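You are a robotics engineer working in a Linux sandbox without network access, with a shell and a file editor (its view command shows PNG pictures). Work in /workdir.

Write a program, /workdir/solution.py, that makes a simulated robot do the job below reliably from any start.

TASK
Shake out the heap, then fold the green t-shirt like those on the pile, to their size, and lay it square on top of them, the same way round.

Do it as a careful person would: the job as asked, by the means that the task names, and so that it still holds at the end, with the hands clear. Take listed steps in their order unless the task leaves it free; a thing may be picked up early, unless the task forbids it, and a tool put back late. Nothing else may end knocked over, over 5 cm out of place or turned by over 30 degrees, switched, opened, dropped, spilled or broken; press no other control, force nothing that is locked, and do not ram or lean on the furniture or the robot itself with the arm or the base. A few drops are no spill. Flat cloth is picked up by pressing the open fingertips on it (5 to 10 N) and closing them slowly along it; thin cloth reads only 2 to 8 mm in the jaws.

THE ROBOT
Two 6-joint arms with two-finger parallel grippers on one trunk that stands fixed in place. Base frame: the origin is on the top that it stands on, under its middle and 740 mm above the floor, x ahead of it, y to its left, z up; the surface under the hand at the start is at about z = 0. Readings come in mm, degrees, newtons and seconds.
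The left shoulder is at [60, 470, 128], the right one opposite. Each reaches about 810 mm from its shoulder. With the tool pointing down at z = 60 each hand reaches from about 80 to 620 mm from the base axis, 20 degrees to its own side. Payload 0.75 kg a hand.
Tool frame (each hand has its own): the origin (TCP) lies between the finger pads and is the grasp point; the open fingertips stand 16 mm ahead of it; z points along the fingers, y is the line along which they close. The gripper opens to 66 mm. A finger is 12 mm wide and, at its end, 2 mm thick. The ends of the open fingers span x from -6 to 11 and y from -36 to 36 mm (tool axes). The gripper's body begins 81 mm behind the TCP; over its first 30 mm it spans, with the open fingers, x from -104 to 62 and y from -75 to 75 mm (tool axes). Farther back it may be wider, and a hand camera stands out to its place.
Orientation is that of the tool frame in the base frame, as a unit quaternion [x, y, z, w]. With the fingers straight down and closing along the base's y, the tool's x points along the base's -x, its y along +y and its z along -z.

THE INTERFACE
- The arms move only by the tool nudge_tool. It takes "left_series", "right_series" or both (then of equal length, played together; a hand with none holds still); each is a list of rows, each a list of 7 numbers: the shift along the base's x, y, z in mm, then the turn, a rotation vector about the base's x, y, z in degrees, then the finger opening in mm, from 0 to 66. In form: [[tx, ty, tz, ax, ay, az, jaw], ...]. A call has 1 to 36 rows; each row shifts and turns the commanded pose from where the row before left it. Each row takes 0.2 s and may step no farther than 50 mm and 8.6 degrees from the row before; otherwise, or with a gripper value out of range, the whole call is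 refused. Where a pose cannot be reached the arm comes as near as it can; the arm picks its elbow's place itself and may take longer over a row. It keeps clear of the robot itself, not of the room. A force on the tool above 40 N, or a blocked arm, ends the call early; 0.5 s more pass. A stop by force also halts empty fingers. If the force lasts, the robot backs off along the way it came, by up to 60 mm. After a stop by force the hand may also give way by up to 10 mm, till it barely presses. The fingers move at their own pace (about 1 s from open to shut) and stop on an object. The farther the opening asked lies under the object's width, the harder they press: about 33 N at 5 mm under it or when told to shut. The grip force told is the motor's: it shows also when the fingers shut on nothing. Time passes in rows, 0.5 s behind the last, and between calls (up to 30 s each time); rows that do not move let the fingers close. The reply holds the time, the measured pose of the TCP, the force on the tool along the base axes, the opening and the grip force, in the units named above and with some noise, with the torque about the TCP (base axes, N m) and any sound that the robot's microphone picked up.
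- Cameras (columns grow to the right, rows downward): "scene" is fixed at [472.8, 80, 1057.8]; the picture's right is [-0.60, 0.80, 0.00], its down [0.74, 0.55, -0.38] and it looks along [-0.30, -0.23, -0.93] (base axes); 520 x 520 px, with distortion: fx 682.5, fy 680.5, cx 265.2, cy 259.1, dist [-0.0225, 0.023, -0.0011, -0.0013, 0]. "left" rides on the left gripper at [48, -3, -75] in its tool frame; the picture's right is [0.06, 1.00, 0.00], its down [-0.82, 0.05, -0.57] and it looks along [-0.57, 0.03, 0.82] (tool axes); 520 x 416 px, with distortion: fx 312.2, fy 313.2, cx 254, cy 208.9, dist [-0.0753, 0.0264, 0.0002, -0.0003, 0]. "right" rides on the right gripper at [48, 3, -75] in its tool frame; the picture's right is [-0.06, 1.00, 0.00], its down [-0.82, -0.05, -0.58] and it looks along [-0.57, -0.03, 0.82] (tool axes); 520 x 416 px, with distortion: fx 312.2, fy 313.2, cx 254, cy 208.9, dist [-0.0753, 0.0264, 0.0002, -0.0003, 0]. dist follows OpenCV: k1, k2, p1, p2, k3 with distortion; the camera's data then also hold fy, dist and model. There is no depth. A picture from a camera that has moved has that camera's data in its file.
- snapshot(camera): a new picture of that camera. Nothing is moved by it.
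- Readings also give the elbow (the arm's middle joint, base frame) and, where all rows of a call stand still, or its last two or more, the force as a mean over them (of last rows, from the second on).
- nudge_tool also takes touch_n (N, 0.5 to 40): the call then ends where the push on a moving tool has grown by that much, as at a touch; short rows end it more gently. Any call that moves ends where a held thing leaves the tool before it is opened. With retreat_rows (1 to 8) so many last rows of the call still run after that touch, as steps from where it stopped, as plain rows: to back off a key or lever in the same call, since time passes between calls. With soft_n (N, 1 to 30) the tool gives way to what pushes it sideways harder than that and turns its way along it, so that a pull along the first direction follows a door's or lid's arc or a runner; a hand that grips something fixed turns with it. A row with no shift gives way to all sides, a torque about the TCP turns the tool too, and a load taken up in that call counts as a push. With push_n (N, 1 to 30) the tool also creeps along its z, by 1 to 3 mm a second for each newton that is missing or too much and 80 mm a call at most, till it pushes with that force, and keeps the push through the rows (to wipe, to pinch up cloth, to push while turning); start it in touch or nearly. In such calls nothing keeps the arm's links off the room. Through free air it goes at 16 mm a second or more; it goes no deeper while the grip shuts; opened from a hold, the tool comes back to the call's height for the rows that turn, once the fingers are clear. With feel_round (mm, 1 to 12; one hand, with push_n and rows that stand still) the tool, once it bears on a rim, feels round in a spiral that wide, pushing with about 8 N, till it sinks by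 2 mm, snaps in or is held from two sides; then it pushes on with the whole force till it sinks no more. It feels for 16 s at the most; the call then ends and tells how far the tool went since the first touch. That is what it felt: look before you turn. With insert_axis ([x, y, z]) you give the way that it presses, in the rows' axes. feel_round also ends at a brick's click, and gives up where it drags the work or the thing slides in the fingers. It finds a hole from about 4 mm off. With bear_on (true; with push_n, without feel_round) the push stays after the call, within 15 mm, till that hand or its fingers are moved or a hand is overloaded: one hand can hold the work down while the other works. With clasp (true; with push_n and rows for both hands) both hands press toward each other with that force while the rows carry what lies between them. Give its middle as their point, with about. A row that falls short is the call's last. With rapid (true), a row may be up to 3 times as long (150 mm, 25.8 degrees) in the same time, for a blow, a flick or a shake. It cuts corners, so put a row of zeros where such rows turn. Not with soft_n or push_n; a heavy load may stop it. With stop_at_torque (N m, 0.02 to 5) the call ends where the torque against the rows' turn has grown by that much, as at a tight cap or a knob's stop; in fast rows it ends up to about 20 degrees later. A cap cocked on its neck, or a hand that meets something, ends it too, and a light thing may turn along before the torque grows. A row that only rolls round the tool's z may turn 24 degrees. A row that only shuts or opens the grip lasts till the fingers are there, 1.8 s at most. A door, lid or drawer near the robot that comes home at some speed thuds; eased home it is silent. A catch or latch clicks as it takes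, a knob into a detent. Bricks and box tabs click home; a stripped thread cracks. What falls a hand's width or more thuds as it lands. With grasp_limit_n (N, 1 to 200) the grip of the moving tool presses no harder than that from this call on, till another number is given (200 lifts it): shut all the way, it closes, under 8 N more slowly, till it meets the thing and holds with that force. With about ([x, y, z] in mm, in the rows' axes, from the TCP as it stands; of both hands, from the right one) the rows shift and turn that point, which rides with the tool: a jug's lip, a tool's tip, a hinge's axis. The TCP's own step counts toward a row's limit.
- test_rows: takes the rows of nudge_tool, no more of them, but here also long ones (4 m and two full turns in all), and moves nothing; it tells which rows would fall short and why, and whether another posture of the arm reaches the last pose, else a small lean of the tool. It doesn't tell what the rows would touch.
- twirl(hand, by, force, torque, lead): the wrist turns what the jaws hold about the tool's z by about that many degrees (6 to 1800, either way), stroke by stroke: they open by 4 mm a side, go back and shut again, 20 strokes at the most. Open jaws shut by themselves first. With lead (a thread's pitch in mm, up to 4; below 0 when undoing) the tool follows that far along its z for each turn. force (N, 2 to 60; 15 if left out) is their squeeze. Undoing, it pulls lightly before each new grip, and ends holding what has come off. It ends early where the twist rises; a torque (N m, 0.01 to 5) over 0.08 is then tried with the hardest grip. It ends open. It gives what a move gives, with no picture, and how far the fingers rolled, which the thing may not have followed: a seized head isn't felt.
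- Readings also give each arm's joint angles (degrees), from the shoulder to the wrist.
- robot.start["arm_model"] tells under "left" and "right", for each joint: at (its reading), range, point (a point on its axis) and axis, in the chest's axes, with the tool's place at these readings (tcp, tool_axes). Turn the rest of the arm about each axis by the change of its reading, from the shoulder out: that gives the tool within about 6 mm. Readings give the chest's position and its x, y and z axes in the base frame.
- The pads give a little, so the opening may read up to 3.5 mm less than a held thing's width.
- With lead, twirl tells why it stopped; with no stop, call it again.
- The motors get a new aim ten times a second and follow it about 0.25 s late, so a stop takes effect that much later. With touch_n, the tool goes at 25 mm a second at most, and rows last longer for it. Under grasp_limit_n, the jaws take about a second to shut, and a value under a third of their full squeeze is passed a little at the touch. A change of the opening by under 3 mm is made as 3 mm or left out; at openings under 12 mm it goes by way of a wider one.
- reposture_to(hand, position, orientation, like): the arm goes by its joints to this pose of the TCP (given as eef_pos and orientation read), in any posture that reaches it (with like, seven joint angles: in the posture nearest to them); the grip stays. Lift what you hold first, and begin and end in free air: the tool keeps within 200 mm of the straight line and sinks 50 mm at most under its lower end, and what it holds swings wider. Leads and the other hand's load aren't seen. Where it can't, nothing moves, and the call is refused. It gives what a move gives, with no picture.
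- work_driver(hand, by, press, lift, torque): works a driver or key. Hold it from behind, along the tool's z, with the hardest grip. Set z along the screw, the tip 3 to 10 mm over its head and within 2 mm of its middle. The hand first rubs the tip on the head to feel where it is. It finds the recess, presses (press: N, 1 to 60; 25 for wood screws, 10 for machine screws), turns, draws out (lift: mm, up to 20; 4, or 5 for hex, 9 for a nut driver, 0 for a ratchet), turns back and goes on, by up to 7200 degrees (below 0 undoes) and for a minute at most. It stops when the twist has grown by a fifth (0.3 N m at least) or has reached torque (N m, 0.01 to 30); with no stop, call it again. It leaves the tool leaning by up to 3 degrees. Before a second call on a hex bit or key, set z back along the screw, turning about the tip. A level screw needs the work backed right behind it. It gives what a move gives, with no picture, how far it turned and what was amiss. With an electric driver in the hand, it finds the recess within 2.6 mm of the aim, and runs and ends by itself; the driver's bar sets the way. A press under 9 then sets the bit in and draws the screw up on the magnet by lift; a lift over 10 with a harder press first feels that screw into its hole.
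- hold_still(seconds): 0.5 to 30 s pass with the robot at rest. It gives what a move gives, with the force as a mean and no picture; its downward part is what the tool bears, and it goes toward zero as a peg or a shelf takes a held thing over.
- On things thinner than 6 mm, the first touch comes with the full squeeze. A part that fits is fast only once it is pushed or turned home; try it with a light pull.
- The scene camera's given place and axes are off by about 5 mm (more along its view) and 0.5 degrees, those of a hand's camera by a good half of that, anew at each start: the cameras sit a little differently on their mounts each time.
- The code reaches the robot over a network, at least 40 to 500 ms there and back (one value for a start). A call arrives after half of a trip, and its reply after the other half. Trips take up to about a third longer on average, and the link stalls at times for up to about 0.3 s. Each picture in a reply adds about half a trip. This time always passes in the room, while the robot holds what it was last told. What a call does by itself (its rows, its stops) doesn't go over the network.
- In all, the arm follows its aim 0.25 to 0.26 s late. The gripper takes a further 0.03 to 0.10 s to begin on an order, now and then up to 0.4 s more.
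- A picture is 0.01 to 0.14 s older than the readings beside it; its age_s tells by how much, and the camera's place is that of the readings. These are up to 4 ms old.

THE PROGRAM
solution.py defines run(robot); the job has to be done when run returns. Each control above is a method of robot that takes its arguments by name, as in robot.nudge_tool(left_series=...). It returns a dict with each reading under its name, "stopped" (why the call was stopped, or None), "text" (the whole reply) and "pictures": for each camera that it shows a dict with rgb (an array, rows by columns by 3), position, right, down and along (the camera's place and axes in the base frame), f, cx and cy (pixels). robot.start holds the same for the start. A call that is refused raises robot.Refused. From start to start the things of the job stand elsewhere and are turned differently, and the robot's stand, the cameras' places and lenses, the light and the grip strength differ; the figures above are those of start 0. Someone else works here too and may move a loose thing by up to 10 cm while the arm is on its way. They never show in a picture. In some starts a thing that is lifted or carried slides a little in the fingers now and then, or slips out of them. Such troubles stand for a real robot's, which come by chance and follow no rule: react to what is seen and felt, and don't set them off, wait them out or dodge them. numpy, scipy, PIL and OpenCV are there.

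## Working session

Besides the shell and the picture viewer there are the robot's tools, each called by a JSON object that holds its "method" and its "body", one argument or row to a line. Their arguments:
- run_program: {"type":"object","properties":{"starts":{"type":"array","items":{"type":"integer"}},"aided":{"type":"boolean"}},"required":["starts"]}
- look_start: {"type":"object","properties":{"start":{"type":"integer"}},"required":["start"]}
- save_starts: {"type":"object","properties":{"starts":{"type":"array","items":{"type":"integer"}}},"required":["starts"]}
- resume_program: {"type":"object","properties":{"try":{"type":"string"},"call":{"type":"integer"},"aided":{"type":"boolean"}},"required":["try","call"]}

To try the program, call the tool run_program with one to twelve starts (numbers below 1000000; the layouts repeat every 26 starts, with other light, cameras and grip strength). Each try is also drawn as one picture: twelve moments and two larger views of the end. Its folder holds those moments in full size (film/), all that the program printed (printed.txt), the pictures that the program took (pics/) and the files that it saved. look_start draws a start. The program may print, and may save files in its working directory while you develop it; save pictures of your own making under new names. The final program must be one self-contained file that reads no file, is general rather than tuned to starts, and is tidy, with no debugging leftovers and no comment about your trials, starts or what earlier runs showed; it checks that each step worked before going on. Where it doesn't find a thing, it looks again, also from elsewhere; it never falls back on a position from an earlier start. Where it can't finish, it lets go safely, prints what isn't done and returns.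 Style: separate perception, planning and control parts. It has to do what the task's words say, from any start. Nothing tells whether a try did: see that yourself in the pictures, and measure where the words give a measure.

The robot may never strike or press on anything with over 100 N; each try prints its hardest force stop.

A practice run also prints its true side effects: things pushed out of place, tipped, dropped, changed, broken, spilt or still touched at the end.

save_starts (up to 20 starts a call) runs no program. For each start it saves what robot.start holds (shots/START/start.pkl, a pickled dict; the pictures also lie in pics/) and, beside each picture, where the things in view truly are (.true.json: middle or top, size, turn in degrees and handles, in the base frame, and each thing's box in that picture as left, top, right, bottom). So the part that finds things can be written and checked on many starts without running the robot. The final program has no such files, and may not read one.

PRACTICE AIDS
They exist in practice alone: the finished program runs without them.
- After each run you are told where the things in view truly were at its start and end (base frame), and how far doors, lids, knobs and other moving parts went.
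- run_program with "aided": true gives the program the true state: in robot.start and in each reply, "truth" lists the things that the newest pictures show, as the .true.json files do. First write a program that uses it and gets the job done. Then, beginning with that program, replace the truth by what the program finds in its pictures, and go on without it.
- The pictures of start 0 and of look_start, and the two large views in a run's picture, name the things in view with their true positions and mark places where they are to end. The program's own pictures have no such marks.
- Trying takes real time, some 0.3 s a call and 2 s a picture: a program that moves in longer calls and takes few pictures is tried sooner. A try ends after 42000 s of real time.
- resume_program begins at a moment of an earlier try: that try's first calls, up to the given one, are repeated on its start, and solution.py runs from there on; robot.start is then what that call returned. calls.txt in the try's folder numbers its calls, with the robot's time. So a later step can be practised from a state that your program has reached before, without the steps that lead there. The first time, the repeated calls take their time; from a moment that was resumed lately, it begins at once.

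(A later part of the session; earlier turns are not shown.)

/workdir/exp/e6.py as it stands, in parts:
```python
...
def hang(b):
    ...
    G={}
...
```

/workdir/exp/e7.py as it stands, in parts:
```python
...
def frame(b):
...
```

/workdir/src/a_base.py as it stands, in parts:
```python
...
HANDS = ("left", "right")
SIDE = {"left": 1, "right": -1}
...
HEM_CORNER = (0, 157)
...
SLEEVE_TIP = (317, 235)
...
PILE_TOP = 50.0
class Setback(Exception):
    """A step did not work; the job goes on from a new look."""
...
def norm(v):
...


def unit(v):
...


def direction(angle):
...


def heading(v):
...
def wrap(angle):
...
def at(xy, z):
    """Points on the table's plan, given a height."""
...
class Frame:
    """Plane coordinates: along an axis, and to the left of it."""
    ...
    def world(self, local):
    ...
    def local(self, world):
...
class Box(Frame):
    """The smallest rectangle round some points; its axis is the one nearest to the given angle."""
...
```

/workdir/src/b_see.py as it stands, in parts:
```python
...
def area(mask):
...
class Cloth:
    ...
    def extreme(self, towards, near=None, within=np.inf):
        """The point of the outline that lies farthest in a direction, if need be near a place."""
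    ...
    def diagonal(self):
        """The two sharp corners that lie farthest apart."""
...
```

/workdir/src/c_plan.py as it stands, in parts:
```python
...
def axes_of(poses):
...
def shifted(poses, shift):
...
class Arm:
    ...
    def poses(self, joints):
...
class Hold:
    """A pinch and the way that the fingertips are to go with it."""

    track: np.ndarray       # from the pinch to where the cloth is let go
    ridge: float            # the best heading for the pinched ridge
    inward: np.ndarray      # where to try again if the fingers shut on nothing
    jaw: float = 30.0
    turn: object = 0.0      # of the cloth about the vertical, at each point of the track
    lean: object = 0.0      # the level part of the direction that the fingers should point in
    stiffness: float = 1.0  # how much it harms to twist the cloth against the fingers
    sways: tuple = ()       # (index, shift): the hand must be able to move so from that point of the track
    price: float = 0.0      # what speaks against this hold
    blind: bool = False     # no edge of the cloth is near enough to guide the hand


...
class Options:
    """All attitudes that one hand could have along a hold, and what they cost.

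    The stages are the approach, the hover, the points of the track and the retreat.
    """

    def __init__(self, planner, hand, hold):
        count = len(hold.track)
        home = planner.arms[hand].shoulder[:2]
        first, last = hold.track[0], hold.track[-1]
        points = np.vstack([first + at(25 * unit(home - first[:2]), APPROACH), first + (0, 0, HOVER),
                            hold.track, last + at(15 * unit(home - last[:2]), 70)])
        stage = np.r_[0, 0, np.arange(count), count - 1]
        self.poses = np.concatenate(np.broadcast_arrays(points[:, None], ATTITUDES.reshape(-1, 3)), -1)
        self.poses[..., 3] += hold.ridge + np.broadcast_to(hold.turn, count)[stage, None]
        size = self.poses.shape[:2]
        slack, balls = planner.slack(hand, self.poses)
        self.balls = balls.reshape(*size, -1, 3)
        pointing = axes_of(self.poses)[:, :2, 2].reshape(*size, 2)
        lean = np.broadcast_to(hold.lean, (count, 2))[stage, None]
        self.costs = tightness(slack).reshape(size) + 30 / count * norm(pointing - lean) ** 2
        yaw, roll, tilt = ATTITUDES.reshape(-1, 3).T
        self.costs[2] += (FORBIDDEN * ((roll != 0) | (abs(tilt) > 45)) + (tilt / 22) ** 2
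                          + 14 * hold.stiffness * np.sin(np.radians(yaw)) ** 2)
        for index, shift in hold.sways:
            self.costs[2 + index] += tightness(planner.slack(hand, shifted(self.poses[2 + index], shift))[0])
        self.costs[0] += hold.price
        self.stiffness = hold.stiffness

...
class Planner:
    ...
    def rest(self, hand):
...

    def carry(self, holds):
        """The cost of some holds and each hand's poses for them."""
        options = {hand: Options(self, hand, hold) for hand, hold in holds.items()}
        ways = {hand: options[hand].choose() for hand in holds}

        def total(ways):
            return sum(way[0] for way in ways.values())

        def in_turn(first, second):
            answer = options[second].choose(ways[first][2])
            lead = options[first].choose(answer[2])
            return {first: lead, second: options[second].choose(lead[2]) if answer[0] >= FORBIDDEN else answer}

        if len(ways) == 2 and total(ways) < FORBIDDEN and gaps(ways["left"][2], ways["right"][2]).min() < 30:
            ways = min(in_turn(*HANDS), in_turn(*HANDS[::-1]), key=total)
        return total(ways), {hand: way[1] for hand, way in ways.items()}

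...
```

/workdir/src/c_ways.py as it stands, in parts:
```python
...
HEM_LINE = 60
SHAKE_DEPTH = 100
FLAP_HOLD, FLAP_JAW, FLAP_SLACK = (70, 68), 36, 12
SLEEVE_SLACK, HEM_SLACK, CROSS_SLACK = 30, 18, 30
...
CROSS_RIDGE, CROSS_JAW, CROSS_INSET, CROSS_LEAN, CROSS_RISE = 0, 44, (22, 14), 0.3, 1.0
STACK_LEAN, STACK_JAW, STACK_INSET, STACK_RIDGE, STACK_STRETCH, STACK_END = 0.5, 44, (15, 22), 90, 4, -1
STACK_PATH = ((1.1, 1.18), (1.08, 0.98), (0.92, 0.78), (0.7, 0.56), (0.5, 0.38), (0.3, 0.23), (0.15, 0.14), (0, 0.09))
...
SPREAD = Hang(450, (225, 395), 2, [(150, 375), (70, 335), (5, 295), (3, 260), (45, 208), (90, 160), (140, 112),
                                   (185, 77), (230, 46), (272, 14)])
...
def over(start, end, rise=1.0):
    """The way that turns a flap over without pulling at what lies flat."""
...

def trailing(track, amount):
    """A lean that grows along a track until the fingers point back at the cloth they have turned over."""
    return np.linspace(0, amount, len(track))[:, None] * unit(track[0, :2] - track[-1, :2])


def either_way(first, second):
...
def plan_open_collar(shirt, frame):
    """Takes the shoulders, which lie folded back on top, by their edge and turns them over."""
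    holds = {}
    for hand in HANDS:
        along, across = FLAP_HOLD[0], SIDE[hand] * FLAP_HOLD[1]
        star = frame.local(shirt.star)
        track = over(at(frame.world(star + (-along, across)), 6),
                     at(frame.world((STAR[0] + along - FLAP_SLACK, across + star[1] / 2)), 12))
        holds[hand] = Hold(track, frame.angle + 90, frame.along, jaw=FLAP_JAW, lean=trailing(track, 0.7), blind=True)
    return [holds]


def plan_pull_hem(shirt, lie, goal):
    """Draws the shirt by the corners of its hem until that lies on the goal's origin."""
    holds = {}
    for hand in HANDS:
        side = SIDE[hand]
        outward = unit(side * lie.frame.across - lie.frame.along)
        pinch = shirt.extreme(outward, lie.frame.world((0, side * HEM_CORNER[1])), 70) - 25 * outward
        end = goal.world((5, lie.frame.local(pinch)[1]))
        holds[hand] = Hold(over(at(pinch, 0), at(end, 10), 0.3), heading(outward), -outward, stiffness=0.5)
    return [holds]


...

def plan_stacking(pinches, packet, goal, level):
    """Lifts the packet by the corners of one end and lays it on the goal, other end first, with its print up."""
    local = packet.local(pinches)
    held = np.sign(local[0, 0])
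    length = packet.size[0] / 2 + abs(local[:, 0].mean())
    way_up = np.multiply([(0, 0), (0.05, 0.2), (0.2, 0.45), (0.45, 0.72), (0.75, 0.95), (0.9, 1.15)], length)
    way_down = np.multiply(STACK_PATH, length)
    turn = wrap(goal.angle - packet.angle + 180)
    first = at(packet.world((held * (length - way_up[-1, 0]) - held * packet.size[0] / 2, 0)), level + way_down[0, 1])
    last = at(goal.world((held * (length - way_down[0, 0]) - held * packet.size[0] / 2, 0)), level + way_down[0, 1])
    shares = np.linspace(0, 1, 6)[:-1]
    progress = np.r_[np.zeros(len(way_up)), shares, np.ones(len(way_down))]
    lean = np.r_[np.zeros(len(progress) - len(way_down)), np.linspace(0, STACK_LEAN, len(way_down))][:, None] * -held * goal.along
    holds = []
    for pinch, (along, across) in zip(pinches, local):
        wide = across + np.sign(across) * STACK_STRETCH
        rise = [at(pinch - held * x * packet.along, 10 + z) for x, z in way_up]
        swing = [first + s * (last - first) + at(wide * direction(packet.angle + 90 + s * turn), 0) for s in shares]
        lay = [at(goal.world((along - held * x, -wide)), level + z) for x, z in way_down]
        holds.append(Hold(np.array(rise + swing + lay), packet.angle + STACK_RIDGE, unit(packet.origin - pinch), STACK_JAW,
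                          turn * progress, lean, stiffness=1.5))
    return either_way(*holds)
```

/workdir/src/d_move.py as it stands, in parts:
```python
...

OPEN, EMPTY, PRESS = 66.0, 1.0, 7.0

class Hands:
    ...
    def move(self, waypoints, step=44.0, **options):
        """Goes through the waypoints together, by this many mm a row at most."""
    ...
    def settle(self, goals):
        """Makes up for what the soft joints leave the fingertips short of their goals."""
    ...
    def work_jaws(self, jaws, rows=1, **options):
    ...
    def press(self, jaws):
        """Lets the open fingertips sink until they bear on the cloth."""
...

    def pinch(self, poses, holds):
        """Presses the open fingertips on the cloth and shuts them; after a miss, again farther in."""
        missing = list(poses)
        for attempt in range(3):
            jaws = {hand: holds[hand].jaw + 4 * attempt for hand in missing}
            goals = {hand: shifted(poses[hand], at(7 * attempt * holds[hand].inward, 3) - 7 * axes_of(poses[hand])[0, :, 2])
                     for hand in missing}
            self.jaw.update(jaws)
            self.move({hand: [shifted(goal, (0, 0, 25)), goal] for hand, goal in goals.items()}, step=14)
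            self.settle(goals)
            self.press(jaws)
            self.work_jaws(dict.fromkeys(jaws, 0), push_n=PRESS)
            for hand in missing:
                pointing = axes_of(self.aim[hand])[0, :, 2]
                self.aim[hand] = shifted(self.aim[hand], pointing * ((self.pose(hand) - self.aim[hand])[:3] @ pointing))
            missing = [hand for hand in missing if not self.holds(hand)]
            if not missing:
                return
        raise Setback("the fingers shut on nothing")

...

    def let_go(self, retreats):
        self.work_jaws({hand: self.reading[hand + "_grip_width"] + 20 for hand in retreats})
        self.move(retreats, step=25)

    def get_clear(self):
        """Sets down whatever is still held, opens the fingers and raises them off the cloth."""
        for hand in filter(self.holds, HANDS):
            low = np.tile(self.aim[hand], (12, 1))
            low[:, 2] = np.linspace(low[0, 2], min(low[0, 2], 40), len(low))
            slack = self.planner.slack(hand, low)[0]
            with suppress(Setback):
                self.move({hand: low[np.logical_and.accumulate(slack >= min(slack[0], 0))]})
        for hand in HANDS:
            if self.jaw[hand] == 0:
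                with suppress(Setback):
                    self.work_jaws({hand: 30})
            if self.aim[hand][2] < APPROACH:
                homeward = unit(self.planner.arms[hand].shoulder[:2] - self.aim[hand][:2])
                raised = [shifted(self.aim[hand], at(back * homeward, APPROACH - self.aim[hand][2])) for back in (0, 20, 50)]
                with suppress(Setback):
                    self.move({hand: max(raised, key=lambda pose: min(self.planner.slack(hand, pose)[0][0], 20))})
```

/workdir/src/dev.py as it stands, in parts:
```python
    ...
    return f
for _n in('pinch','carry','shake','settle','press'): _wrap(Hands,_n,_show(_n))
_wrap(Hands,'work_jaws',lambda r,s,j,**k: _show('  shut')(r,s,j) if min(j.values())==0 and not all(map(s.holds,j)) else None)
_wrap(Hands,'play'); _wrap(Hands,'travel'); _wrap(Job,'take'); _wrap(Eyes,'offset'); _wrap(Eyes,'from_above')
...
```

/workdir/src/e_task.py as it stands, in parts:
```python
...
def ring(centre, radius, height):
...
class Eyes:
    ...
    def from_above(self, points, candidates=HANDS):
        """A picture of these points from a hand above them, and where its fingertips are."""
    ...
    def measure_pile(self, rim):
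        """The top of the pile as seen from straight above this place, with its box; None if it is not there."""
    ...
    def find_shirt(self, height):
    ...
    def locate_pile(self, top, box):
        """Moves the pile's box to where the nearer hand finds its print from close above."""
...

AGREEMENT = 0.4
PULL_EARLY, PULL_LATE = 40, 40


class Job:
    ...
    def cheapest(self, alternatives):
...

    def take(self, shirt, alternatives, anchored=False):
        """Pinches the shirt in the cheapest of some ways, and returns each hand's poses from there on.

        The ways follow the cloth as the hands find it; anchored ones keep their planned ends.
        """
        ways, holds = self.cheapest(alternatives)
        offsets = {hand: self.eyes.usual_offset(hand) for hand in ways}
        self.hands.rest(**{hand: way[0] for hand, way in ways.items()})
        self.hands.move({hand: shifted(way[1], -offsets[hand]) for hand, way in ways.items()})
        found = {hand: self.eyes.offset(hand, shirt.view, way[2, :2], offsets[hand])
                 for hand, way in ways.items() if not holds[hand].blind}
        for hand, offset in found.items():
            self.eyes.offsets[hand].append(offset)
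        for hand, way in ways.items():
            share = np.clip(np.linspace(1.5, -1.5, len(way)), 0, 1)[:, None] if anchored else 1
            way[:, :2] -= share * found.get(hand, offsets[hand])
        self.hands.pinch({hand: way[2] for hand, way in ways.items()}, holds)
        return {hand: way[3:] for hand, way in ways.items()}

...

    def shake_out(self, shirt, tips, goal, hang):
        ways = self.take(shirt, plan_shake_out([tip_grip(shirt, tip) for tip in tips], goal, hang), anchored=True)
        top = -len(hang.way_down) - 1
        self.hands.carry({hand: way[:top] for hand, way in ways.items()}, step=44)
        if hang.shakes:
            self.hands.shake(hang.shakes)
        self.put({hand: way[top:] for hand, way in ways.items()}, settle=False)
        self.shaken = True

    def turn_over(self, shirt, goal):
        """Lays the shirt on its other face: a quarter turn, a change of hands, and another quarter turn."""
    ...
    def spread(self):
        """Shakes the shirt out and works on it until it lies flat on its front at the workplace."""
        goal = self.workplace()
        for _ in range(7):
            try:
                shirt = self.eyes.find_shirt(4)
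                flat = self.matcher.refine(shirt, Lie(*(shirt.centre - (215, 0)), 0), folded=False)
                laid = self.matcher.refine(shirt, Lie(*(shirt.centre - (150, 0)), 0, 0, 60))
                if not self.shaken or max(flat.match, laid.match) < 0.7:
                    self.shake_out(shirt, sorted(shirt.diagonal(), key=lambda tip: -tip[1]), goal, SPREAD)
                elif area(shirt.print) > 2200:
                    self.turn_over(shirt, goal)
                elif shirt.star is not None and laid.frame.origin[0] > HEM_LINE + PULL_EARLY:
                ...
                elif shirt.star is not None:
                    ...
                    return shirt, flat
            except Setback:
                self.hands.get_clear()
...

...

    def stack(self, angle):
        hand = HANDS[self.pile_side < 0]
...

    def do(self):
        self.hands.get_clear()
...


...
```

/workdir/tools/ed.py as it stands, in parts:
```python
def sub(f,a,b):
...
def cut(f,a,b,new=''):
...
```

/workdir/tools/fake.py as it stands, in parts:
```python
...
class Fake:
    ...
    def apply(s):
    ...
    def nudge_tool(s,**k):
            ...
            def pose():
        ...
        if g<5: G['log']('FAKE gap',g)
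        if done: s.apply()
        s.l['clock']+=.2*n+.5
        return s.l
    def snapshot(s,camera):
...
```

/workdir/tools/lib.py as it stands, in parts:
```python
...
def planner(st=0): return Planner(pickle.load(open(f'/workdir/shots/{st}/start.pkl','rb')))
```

```bash
cd /workdir/tools; export OMP_NUM_THREADS=1; python - <<'E'
from ed import *
f='c_plan.py'
sub(f,'''    blind: bool = False ''','''    thickest: float = 66.0  # a wider grip has caught layers that are to stay down
    sweep: object = None    # how the opened fingers go on, to brush the released edge down
    blind: bool = False ''')
sub(f,'''        first, last = hold.track[0], hold.track[-1]
''','''        first, last = hold.track[0], hold.track[-1] + (0 if hold.sweep is None else hold.sweep)
''')
sub(f,'hold.track, last + at(15','hold.track, last, last + at(15')
sub(f,'np.arange(count), count - 1]','np.arange(count), count - 1, count - 1]')
sub(f,'the points of the track and the retreat','the points of the track, the sweep and the retreat')
f='d_move.py'
cut(f,'    def pinch','    def carry','''    def touch(self, poses, jaws):
        """Sets the open fingertips down at these poses and presses them on."""
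        goals = {hand: shifted(pose, (0, 0, 3) - 7 * axes_of(pose)[0, :, 2]) for hand, pose in poses.items()}
        self.jaw.update(jaws)
        self.move({hand: [shifted(goal, (0, 0, 25)), goal] for hand, goal in goals.items()}, step=14)
        self.settle(goals)
        self.press(jaws)

    def ease(self, hands):
        """Takes note of how far pressing has moved the fingertips."""
        for hand in hands:
            pointing = axes_of(self.aim[hand])[0, :, 2]
            self.aim[hand] = shifted(self.aim[hand], pointing * ((self.pose(hand) - self.aim[hand])[:3] @ pointing))

    def pinch(self, poses, holds):
        """Shuts the fingertips on the cloth; again farther in after a miss, or farther out if they caught too much."""
        depths = dict.fromkeys(poses, 0)
        for attempt in range(4):
            self.touch({hand: shifted(poses[hand], depth * holds[hand].inward) for hand, depth in depths.items()},
                       {hand: holds[hand].jaw for hand in depths})
            self.work_jaws(dict.fromkeys(depths, 0), push_n=PRESS)
            self.ease(depths)
            overfull = [hand for hand in depths if self.reading[hand + "_grip_width"] > holds[hand].thickest]
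            depths = {hand: depth + (-7 if hand in overfull else 6) for hand, depth in depths.items()
                      if hand in overfull or not self.holds(hand)}
            if not depths:
                return
            if overfull:
                self.work_jaws({hand: holds[hand].jaw for hand in overfull})
        raise Setback("the fingers did not get the cloth")

''')
cut(f,'    def let_go','    def get_clear','''    def let_go(self, retreats):
        self.work_jaws({hand: self.reading[hand + "_grip_width"] + RELEASE for hand in retreats})
        self.move(retreats, step=20)

''')
sub(f,'OPEN, EMPTY, PRESS = 66.0, 1.0, 7.0','OPEN, EMPTY, PRESS, RELEASE = 66.0, 1.0, 7.0, 12.0')
f='c_ways.py'
cut(f,'FLAP_HOLD, FLAP','STACK_LEAN,','''FLAP_HOLD, FLAP_JAW, FLAP_SLACK, TWO_LAYERS = (75, 73), 36, 20, 3.7
SLEEVE_SLACK, HEM_SLACK, CROSS_SLACK = 25, 5, 15
SIDE_LEAN, SIDE_INSET, SIDE_JAW, SIDE_DROP, HEM_RISE, SLEEVE_RISE, SLEEVE_INSET, SWEEP = 0.8, 6, 30, 16, 0.6, 1.15, 16, 30
HEM_ALONG = 22
CROSS_RIDGE, CROSS_JAW, CROSS_INSET, CROSS_LEAN, CROSS_RISE = 90, 36, (8, 24), 0.7, 1.1
BOARD_RIM = 18
''')
sub(f,'def trailing(','''def arch(start, end, rise):
    """Half an ellipse whose height is this share of its span: the way to turn a short, stiff flap over."""
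    angle = np.linspace(0, np.pi, 9)[:, None]
    return start + (end - start) * (1 - np.cos(angle)) / 2 + np.sin(angle) * (0, 0, rise * norm((end - start)[:2]))


def trailing(''')
sub(f,'lean=trailing(track, 0.7), blind=True)','lean=trailing(track, 0.7),\n                           thickest=TWO_LAYERS, blind=True)')
cut(f,'def plan_pull_hem','def plan_stacking','''def hem_corner(shirt, frame, side):
    return shirt.extreme(unit(side * frame.across - 1.3 * frame.along), frame.world((30, side * HEM_CORNER[1])), 110)


def plan_pull_hem(shirt, frame, goal):
    """Draws the shirt by the corners of its hem until that lies on the goal's origin."""
    holds = {}
    for hand in HANDS:
        side = SIDE[hand]
        corner = hem_corner(shirt, frame, side)
        inward = unit(frame.along - side * frame.across)
        pinch, end = corner + 20 * inward, goal.world((22, side * (HEM_CORNER[1] - 22)))
        track = at(np.linspace(pinch, end, 4)[[0, 0, 1, 2, 3]], np.array([0, 14, 16, 16, 10]))
        holds[hand] = Hold(track, heading(inward) + 90, inward, stiffness=0.5, sweep=at(-15 * inward, 5))
    return [holds]


def plan_side_fold(shirt, frame, side, lines):
    """Folds one side in by its sleeve and its hem.

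    The fold runs at the distances `lines` from the centre line, at the hem and at the sleeve.
    """
    outward = side * frame.across
    tip = shirt.extreme(unit(outward + 0.15 * frame.along), frame.world(np.multiply(SLEEVE_TIP, (1, side))), 80)

    def hold(pinch, inward, line, slack, way, rise):
        along, across = frame.local(pinch)
        end = frame.world((along, side * (2 * line + slack) - across))
        track = way(at(pinch, 0), at(end, SIDE_DROP), rise)
        return Hold(track, frame.angle, inward, jaw=SIDE_JAW, lean=trailing(track, SIDE_LEAN), stiffness=2,
                    sweep=at(-SWEEP * outward, 5))

    inward = shirt.inward(tip)
    sleeve = hold(tip + SLEEVE_INSET * inward, inward, lines[1], SLEEVE_SLACK, over, SLEEVE_RISE)
    alternatives = []
    for extra in (0, 25, 50):
        along = frame.local(hem_corner(shirt, frame, side))[0] + HEM_ALONG + extra
        edge = shirt.edge(frame, along, side) - SIDE_INSET
        hem = hold(frame.world((along, side * edge)), -outward, lines[0], HEM_SLACK, arch, HEM_RISE)
        alternatives += either_way(sleeve, replace(hem, price=extra / 2))
    return alternatives


def end_pinches(shirt, box, end, inset):
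    """Two points just inside the corners at one end of a box's axis."""
    turned, points = Frame(box.origin, box.angle + 90), []
    for side in (1, -1):
        across = side * (shirt.edge(box, end * (box.size[0] / 2 - 45), side) - inset[1])
        points.append(box.world((end * (shirt.edge(turned, across, -end) - inset[0]), across)))
    return np.array(points)


def plan_cross_fold(shirt, strip, length):
    """Lays the hem end of the strip over its collar end, so that a packet of this length is left."""
    fold = strip.size[0] / 2 - length
    pinches = end_pinches(shirt, strip, -1, CROSS_INSET)
    along, middle = strip.local(pinches).mean(0)
    holds = []
    for pinch in pinches:
        across = strip.local(pinch)[1] - middle
        end = strip.world((2 * fold - along - CROSS_SLACK, across + 4 * np.sign(across)))
        track = over(at(pinch, 6), at(end, 30), CROSS_RISE)
        holds.append(Hold(track, strip.angle + CROSS_RIDGE, strip.along, CROSS_JAW, lean=trailing(track, CROSS_LEAN),
                          stiffness=2, sweep=at(SWEEP * strip.along, 5)))
    return either_way(*holds)[:1]


def plan_spin(packet, turn):
    """Turns the packet on the table under the open fingertips."""
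    turns = [turn, turn - 360 * np.sign(turn)][:1 + (abs(turn) > 150)]
    return [{hand: Hold(at([packet.origin] * 9, 8), packet.angle + ridge, None, OPEN, np.linspace(0, t, 9),
                        stiffness=40, blind=True)} for hand in HANDS for t in turns for ridge in (0, 90)]


def plan_push(hand, pile, shift):
    """Slides the pile by the edge of its board, with the open fingertips on the table."""
    normal = np.sign(shift @ pile.across) * pile.across
    contact = pile.origin - (pile.size[1] / 2 + BOARD_RIM) / (unit(shift) @ normal) * unit(shift)
    track = at(np.linspace(contact - 35 * unit(shift), contact + shift - 8 * normal, 4), 0)
    return [{hand: Hold(track, heading(normal), None, OPEN, lean=0.33 * normal, stiffness=40, sweep=at(-25 * normal, 15))}]


''')
f='e_task.py'
cut(f,'    def take(self','        ways, holds = self.cheapest','''    def reach(self, shirt, alternatives, anchored=False):
        """Brings the hands over the shirt for the cheapest of some holds; returns their poses from there on, and those.

        The ways follow the cloth as the hands find it; anchored ones keep their planned ends.
        """
''')
cut(f,'        self.hands.pinch({hand: way[2]','    def shake_out','''        return {hand: way[2:] for hand, way in ways.items()}, holds

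    def take(self, shirt, alternatives, anchored=False):
        ways, holds = self.reach(shirt, alternatives, anchored)
        self.hands.pinch(stages(ways, 0), holds)
        return stages(ways, slice(1, None))

    def put(self, ways, settle=True):
        self.hands.carry(stages(ways, slice(-2)))
        if settle:
            self.hands.settle(stages(ways, -3))
        self.hands.let_go({hand: way[-2:] + self.hands.aim[hand] - way[-3] for hand, way in ways.items()})

''')
sub(f,'''        top = -len(hang.way_down) - 1
        self.hands.carry({hand: way[:top] for hand, way in ways.items()}, step=44)''','''        top = -len(hang.way_down) - 2
        self.hands.carry(stages(ways, slice(top)), step=44)''')
sub(f,'self.put({hand: way[top:] for hand, way in ways.items()}, settle=False)','self.put(stages(ways, slice(top, None)), settle=False)')
sub(f,'PULL_EARLY, PULL_LATE = 40, 40\n','''

def stages(ways, which):
    return {hand: way[which] for hand, way in ways.items()}
''')
cut(f,'                if not self.shaken or max(flat','            except Setback:','''                if not self.shaken:
                    self.shake_out(shirt, sorted(shirt.diagonal(), key=lambda tip: -tip[1]), goal, SPREAD)
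                elif max(flat.match, laid.match) < 0.7:
                    break
                elif area(shirt.print) > 2200:
                    self.turn_over(shirt, goal)
                elif shirt.star is not None:
                    self.put(self.take(shirt, plan_open_collar(shirt, laid.frame)), settle=False)
                elif flat.match < 0.75:
                    break
                elif max(hem_corner(shirt, flat.frame, side)[0] for side in (1, -1)) > HEM_LINE + 35:
                    self.put(self.take(shirt, plan_pull_hem(shirt, flat.frame, goal)), settle=False)
                else:
                    return shirt, flat
''')
cut(f,'    def stack(self','    def do(self','''    def spin(self, shirt, packet, turn):
        ways, _ = self.reach(shirt, plan_spin(packet, turn))
        self.hands.touch(stages(ways, 0), dict.fromkeys(ways, OPEN))
        self.hands.move({hand: way[:-2] + self.hands.aim[hand] - way[0] for hand, way in ways.items()}, push_n=SPIN_PRESS)
        self.hands.ease(ways)
        self.hands.move(stages(ways, -1), step=20)

    def push_pile(self, shift):
        pile, hand = self.planner.pile, HANDS[self.pile_side < 0]
        self.planner.pile = None
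        try:
            way = self.cheapest(plan_push(hand, pile, shift))[0][hand]
        finally:
            self.planner.pile = pile
        self.hands.rest(**{hand: way[0]})
        self.hands.move({hand: way[1]})
        self.hands.touch({hand: way[2]}, {hand: OPEN})
        self.hands.ease([hand])
        way = shifted(way, (0, 0, self.hands.pose(hand)[2] + 2))
        self.hands.move({hand: way[2:-2]}, step=12)
        self.hands.settle({hand: way[-3]})
        self.hands.move({hand: np.vstack([way[-2:], shifted(way[-1], (0, 0, 50))])})
        pile.origin = pile.origin + shift

    def shift_needed(self, pinches, packet):
        """How far the pile has to come for the hand from the other side to reach over it."""
        pile = self.planner.pile
        normal = heading(-self.pile_side * np.sign(pile.across[1]) * pile.across)
        wanted = heading(self.planner.arms[HANDS[self.pile_side > 0]].shoulder[:2] - pile.origin)
        way = direction(normal + np.clip(wrap(wanted - normal), -15, 15))
        home = pile.origin
        try:
            for distance in range(0, 151, 30):
                pile.origin = home + (distance - 10) * way
                with suppress(Setback):
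                    self.cheapest(plan_stacking(pinches, packet, pile, PILE_TOP))
                    return (distance + 15 * (distance > 0)) * way
        finally:
            pile.origin = home
        raise Setback("the pile is out of reach")

    def stack(self, angle):
        shirt = self.eyes.find_shirt(18)
        packet = Box(shirt.outline, angle)
        turn = wrap(self.planner.pile.angle + 180 - packet.angle)
        if abs(turn) > 60:
            self.spin(shirt, packet, turn)
            shirt = self.eyes.find_shirt(18)
            packet = Box(shirt.outline, packet.angle + turn)
        pinches = end_pinches(shirt, packet, STACK_END, STACK_INSET)
        shift = self.shift_needed(pinches, packet)
        home = self.planner.pile.origin
        if shift.any():
            self.push_pile(shift)
            self.planner.pile = self.eyes.locate_pile(*self.eyes.measure_pile(ring(self.planner.pile.origin, 120, PILE_TOP)))
        goal = self.planner.pile
        self.put(self.take(shirt, plan_stacking(pinches, packet, goal, PILE_TOP), anchored=True))
        self.eyes.from_above(ring(goal.origin, 120, PILE_TOP + 30))
        if shift.any():
            self.push_pile(home - goal.origin)

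''')
sub(f,'AGREEMENT = 0.4\n','AGREEMENT = 0.4\nSPIN_PRESS = 3\n')
sub('dev.py',"for _n in('pinch',","for _n in('let_go','pinch',")
sub('dev.py',"if min(j.values())==0 and not all(map(s.holds,j)) else None","if min(j.values())==0 else None")
sub('dev.py',"'pinch','carry'","'carry'")
s=open('fake.py').read()
s=s.replace("        if done: s.apply()\n","""        if done: s.apply()
        if hasattr(s,'op') and s.op[0]=='plan_push': s.pile.origin=s.pile.origin+s.op[1][2]; s.op=('pushed',)
""")
open('fake.py','w').write(s)
E
python make.py; (python fake.py 2 14 24 20 > /tmp/a.txt & python fake.py 1 7 21 11 > /tmp/b.txt; wait); cat /tmp/a.txt /tmp/b.txt | cut -c1-200; grep -E 'PLAN|plan cost' /tmp/fk/14/log.txt | cut -c1-200; grep -A9 SPIN /tmp/fk/7/log.txt | cut -c1-200
```

```text
[]
2 t 125 cpu 25 slack -0 gap 25 plan_stacking []
14 t 161 cpu 34 slack -12 gap 42 pushed ['FAKE slack left -12.0 [315. 449.  12. -67.  -0. -11.]', 'FAKE slack left -6.0 [318. 356.  35. -67.  -0. -11.]', 'FAKE slack left -12.0 [364.  94.  12. -67.  -
Not done: the shirt lies out of reach
24 t 67 cpu 16 slack 0 gap 36 plan_side_fold ['SETBACK in take : the shirt lies out of reach']
20 t 159 cpu 32 slack -12 gap 42 pushed ['FAKE slack left -12.0 [335. 460.  12. -72.   0. -11.]', 'FAKE slack left -6.0 [331. 367.  35. -72.   0. -11.]', 'FAKE slack left -12.0 [357. 103.  12. -72.   
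1 t 198 cpu 34 slack -1 gap 25 plan_stacking []
7 t 184 cpu 35 slack -1 gap 28 plan_stacking []
21 t 196 cpu 33 slack -1 gap 28 plan_stacking []
11 t 154 cpu 27 slack -12 gap 34 pushed ['FAKE slack left -12.0 [ 367.  481.   11. -105.    0.  -22.]', 'FAKE slack left -8.0 [ 350.  439.   35. -105.    0.  -22.]', 'FAKE slack left -12.0 [ 278.  203
PLAN_SHAKE_OUT ([60, -60], 0.0, 0)
  plan cost 27.1 cpu 1.7 ('l', [292, -66, -85, 0, 11], [332, 165, -90, 0, 0]) ('r', [316, -270, -69, 0, -11], [332, -285, -45, 12, -11])
  plan cost 35.8 cpu 1.5 ('l', [292, -66, -85, 0, 11], [362, 165, -90, -12, 11]) ('r', [316, -270, -84, 0, -11], [362, -285, -105, -12, -33])
PLAN_OPEN_COLLAR ([78, -70], -4.7, 0)
  plan cost 34.4 cpu 0.8 ('l', [212, -8, -95, 0, 11], [482, -30, -95, 0, 33]) ('r', [201, -153, -80, 0, -33], [471, -175, -80, -12, -11])
PLAN_SIDE_FOLD ([68, -72], -3.1, 0) 1 [99, 99]
  plan cost 28.4 cpu 0.7 ('l', [395, 128, -3, 0, 11], [381, -113, -3, -12, 33]) ('r', [101, 78, -3, 0, -11], [94, -51, -3, 48, -11])
  plan cost 34.1 cpu 0.9 ('l', [101, 78, -3, 0, -11], [94, -51, -3, 12, -11]) ('r', [395, 128, 42, 0, 33], [381, -113, 42, 36, 33])
  plan cost 40.2 cpu 0.8 ('r', [126, 78, -3, 0, 0], [119, -54, -3, 24, 0]) ('l', [395, 128, -3, 0, 11], [381, -113, -3, -24, 22])
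  plan cost 46.6 cpu 0.8 ('l', [126, 78, -3, 0, 0], [119, -54, -3, 12, 0]) ('r', [395, 128, 42, 0, 33], [381, -113, 42, 36, 33])
  plan cost 52.8 cpu 0.8 ('r', [151, 76, -3, 0, 0], [144, -55, -3, 24, 0]) ('l', [395, 128, -3, 0, 11], [381, -113, -3, -24, 11])
  plan cost 61.9 cpu 0.8 ('r', [395, 128, 27, 0, 44], [381, -113, 27, 36, 22]) ('l', [151, 76, 177, 0, -11], [144, -55, 177, 0, 11])
PLAN_SIDE_FOLD ([69, -67], -2.2, 0) -1 [103, 102]
  plan cost 71235.5 cpu 0.6 ('l', [373, -296, -92, 48, 55], [382, -61, -92, 12, 55]) ('r', [87, -220, -2, 0, -11], [92, -96, -2, -36, -11])
  plan cost 41.7 cpu 0.6 ('l', [87, -220, -122, 0, 44], [92, -96, -122, 0, 44]) ('r', [373, -296, -2, 0, 0], [382, -61, -2, -12, 0])
  plan cost 71246.2 cpu 0.6 ('l', [373, -296, -92, 48, 55], [382, -61, -92, 12, 55]) ('r', [112, -222, -2, 0, 0], [117, -96, -2, -36, 0])
  plan cost 53.5 cpu 0.7 ('l', [112, -222, -122, 0, 44], [117, -96, -122, 12, 33]) ('r', [373, -296, -2, 0, 0], [382, -61, -2, -12, 0])
  plan cost 71258.4 cpu 0.7 ('l', [373, -296, -92, 48, 55], [382, -61, -92, 12, 55]) ('r', [137, -222, -2, 0, 0], [141, -98, -2, -36, 0])
  plan cost 66.3 cpu 0.6 ('l', [137, -222, -77, 0, 33], [141, -98, -77, -12, 33]) ('r', [373, -296, -2, 0, 0], [382, -61, -2, -12, 0])
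PLAN_CROSS_FOLD ([279, -67], -3.0, [428, 191]) 236
  plan cost 34.6 cpu 0.9 ('l', [78, 14, -108, 0, 22], [460, -2, -108, 0, 33]) ('r', [70, -126, -78, 0, -22], [453, -151, -78, -24, -22])
PLAN_STACKING [[291, 6], [283, -139]] ([381, -72], -2.9, [220, 189]) ([329, 348], -157.2, [236, 198]) 50
  plan cost 76212.9 cpu 1.1 ('l', [291, 6, -93, 0, 11], [386, 455, -67, -12, 0]) ('r', [283, -139, 87, 0, 11], [446, 315, 83, -60, 66])
  plan cost 232584.4 cpu 1.2 ('l', [283, -139, -93, 0, 33], [446, 315, -67, -12, 0]) ('r', [291, 6, 72, 0, 11], [386, 455, 53, 60, 66])
PLAN_STACKING [[291, 6], [283, -139]] ([381, -72], -2.9, [220, 189]) ([333, 319], -157.2, [236, 198]) 50
  plan cost 54672.9 cpu 1.1 ('l', [291, 6, -93, 0, 11], [390, 426, -67, -24, 0]) ('r', [283, -139, 72, 0, 11], [450, 285, 38, 60, 66])
  plan cost 193718.3 cpu 1.2 ('l', [283, -139, -93, 0, 33], [450, 285, -67, -12, 11]) ('r', [291, 6, 72, 0, 11], [390, 426, 53, 60, 66])
PLAN_STACKING [[291, 6], [283, -139]] ([381, -72], -2.9, [220, 189]) ([337, 289], -157.2, [236, 198]) 50
  plan cost 46705.1 cpu 1.1 ('l', [291, 6, -93, 0, 11], [394, 396, -67, -24, -11]) ('r', [283, -139, 72, 0, 11], [454, 256, 38, 48, 55])
  plan cost 166685.7 cpu 1.1 ('l', [283, -139, -93, 0, 33], [454, 256, -67, -12, 11]) ('r', [291, 6, 72, 0, 11], [394, 396, 53, 60, 66])
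PLAN_STACKING [[291, 6], [283, -139]] ([381, -72], -2.9, [220, 189]) ([342, 259], -157.2, [236, 198]) 50
  plan cost 21059.5 cpu 1.3 ('l', [291, 6, -93, 0, 11], [398, 366, -67, -12, -11]) ('r', [283, -139, 72, 0, 11], [458, 226, 68, -36, 66])
  plan cost 113716.6 cpu 1.1 ('l', [283, -139, -93, 0, 33], [458, 226, -67, -12, 11]) ('r', [291, 6, 72, 0, 11], [398, 366, 53, 60, 66])
PLAN_STACKING [[291, 6], [283, -139]] ([381, -72], -2.9, [220, 189]) ([346, 230], -157.2, [236, 198]) 50
  plan cost 47.5 cpu 1.4 ('r', [283, -139, 72, 0, 11], [462, 196, 68, 0, 66]) ('l', [291, 6, 72, 0, -22], [402, 336, 98, 24, -11])
  plan cost 87980.9 cpu 1.1 ('l', [283, -139, -93, 0, 33], [462, 196, -67, -12, 11]) ('r', [291, 6, 87, 0, 11], [402, 336, 83, -60, 66])
PLAN_PUSH ([331, 339], -157.2, [236, 198]) [18, -134]
  plan cost 18.1 cpu 0.2 ('l', [310, 493, -67, 0, -11], [320, 355, -67, 0, -11])
PLAN_STACKING [[291, 6], [283, -139]] ([381, -72], -2.9, [220, 189]) ([349, 205], -157.2, [235, 198]) 50
  plan cost 43.7 cpu 1.4 ('r', [283, -139, 72, 0, 22], [465, 171, 98, -36, 44]) ('l', [291, 6, 72, 0, -11], [406, 312, 83, 12, -11])
  plan cost 67133.6 cpu 1.2 ('l', [283, -139, -93, 0, 33], [465, 171, -67, -12, 11]) ('r', [291, 6, 87, 0, 11], [406, 312, 83, -60, 66])
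PLAN_PUSH ([349, 205], -157.2, [235, 198]) [-18, 134]
  plan cost 2.1 cpu 0.2 ('l', [370, 50, -67, 0, -11], [360, 188, -67, 0, -11])
PLAN_SPIN ([384, 86], -1.5, [219, 190]) 176
  plan cost 0.2 cpu 0.3 ('l', [384, 86, 179, 0, 0], [384, 86, -6, 0, 0])
  plan cost 0.3 cpu 0.3 ('l', [384, 86, -91, 0, 0], [384, 86, 84, 0, 0])
  plan cost 0.4 cpu 0.4 ('l', [384, 86, -1, 0, 0], [384, 86, 174, 0, 0])
  plan cost 0.5 cpu 0.3 ('l', [384, 86, 89, 0, 0], [384, 86, -96, 0, 0])
  plan cost 62.4 cpu 0.3 ('r', [384, 86, -1, 0, 44], [384, 86, 174, -48, 33])
  plan cost 124.5 cpu 0.3 ('r', [384, 86, -91, 0, -22], [384, 86, 84, -12, 22])
  plan cost 192.1 cpu 0.3 ('r', [384, 86, -166, 0, -33], [384, 86, 9, 12, 22])
  plan cost 101.8 cpu 0.3 ('r', [384, 86, 89, 0, 22], [384, 86, -96, 12, -11])
settle #100 t151.0 w28 | l [384,87,18] c[384,87,18,179,0,0] F[0,0,0] w66.0
```

```bash
cd /workdir && ls && ls runs | tail -20 && wc -l src/*.py tools/*.py
```

```text
exp
pics
runs
shots
solution.py
src
start0
tools
view
014_start18
014_start20
014_start22
014_start3
014_start4
014_start5
014_start6
014_start9
015_start0
015_start1
015_start10
015_start14
015_start15
015_start2
015_start20
015_start24
015_start3
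015_start4
015_start6
015_start7
   91 src/a_base.py
  348 src/b_see.py
  267 src/c_plan.py
  199 src/c_ways.py
  149 src/d_move.py
   72 src/dev.py
  318 src/e_task.py
   12 tools/all.py
   11 tools/build.py
   11 tools/crop.py
    4 tools/ed.py
   14 tools/ends.py
   85 tools/fake.py
   17 tools/fake2.py
   11 tools/fin.py
   29 tools/geo.py
   10 tools/hand.py
    3 tools/lib.py
   11 tools/make.py
    7 tools/o2.py
   19 tools/overview.py
    8 tools/pics.py
    7 tools/piles.py
   11 tools/seq.py
   10 tools/story.py
   11 tools/theap.py
   12 tools/toff.py
   13 tools/tops.py
   26 tools/tsee.py
   15 tools/tstack.py
 1801 total
```

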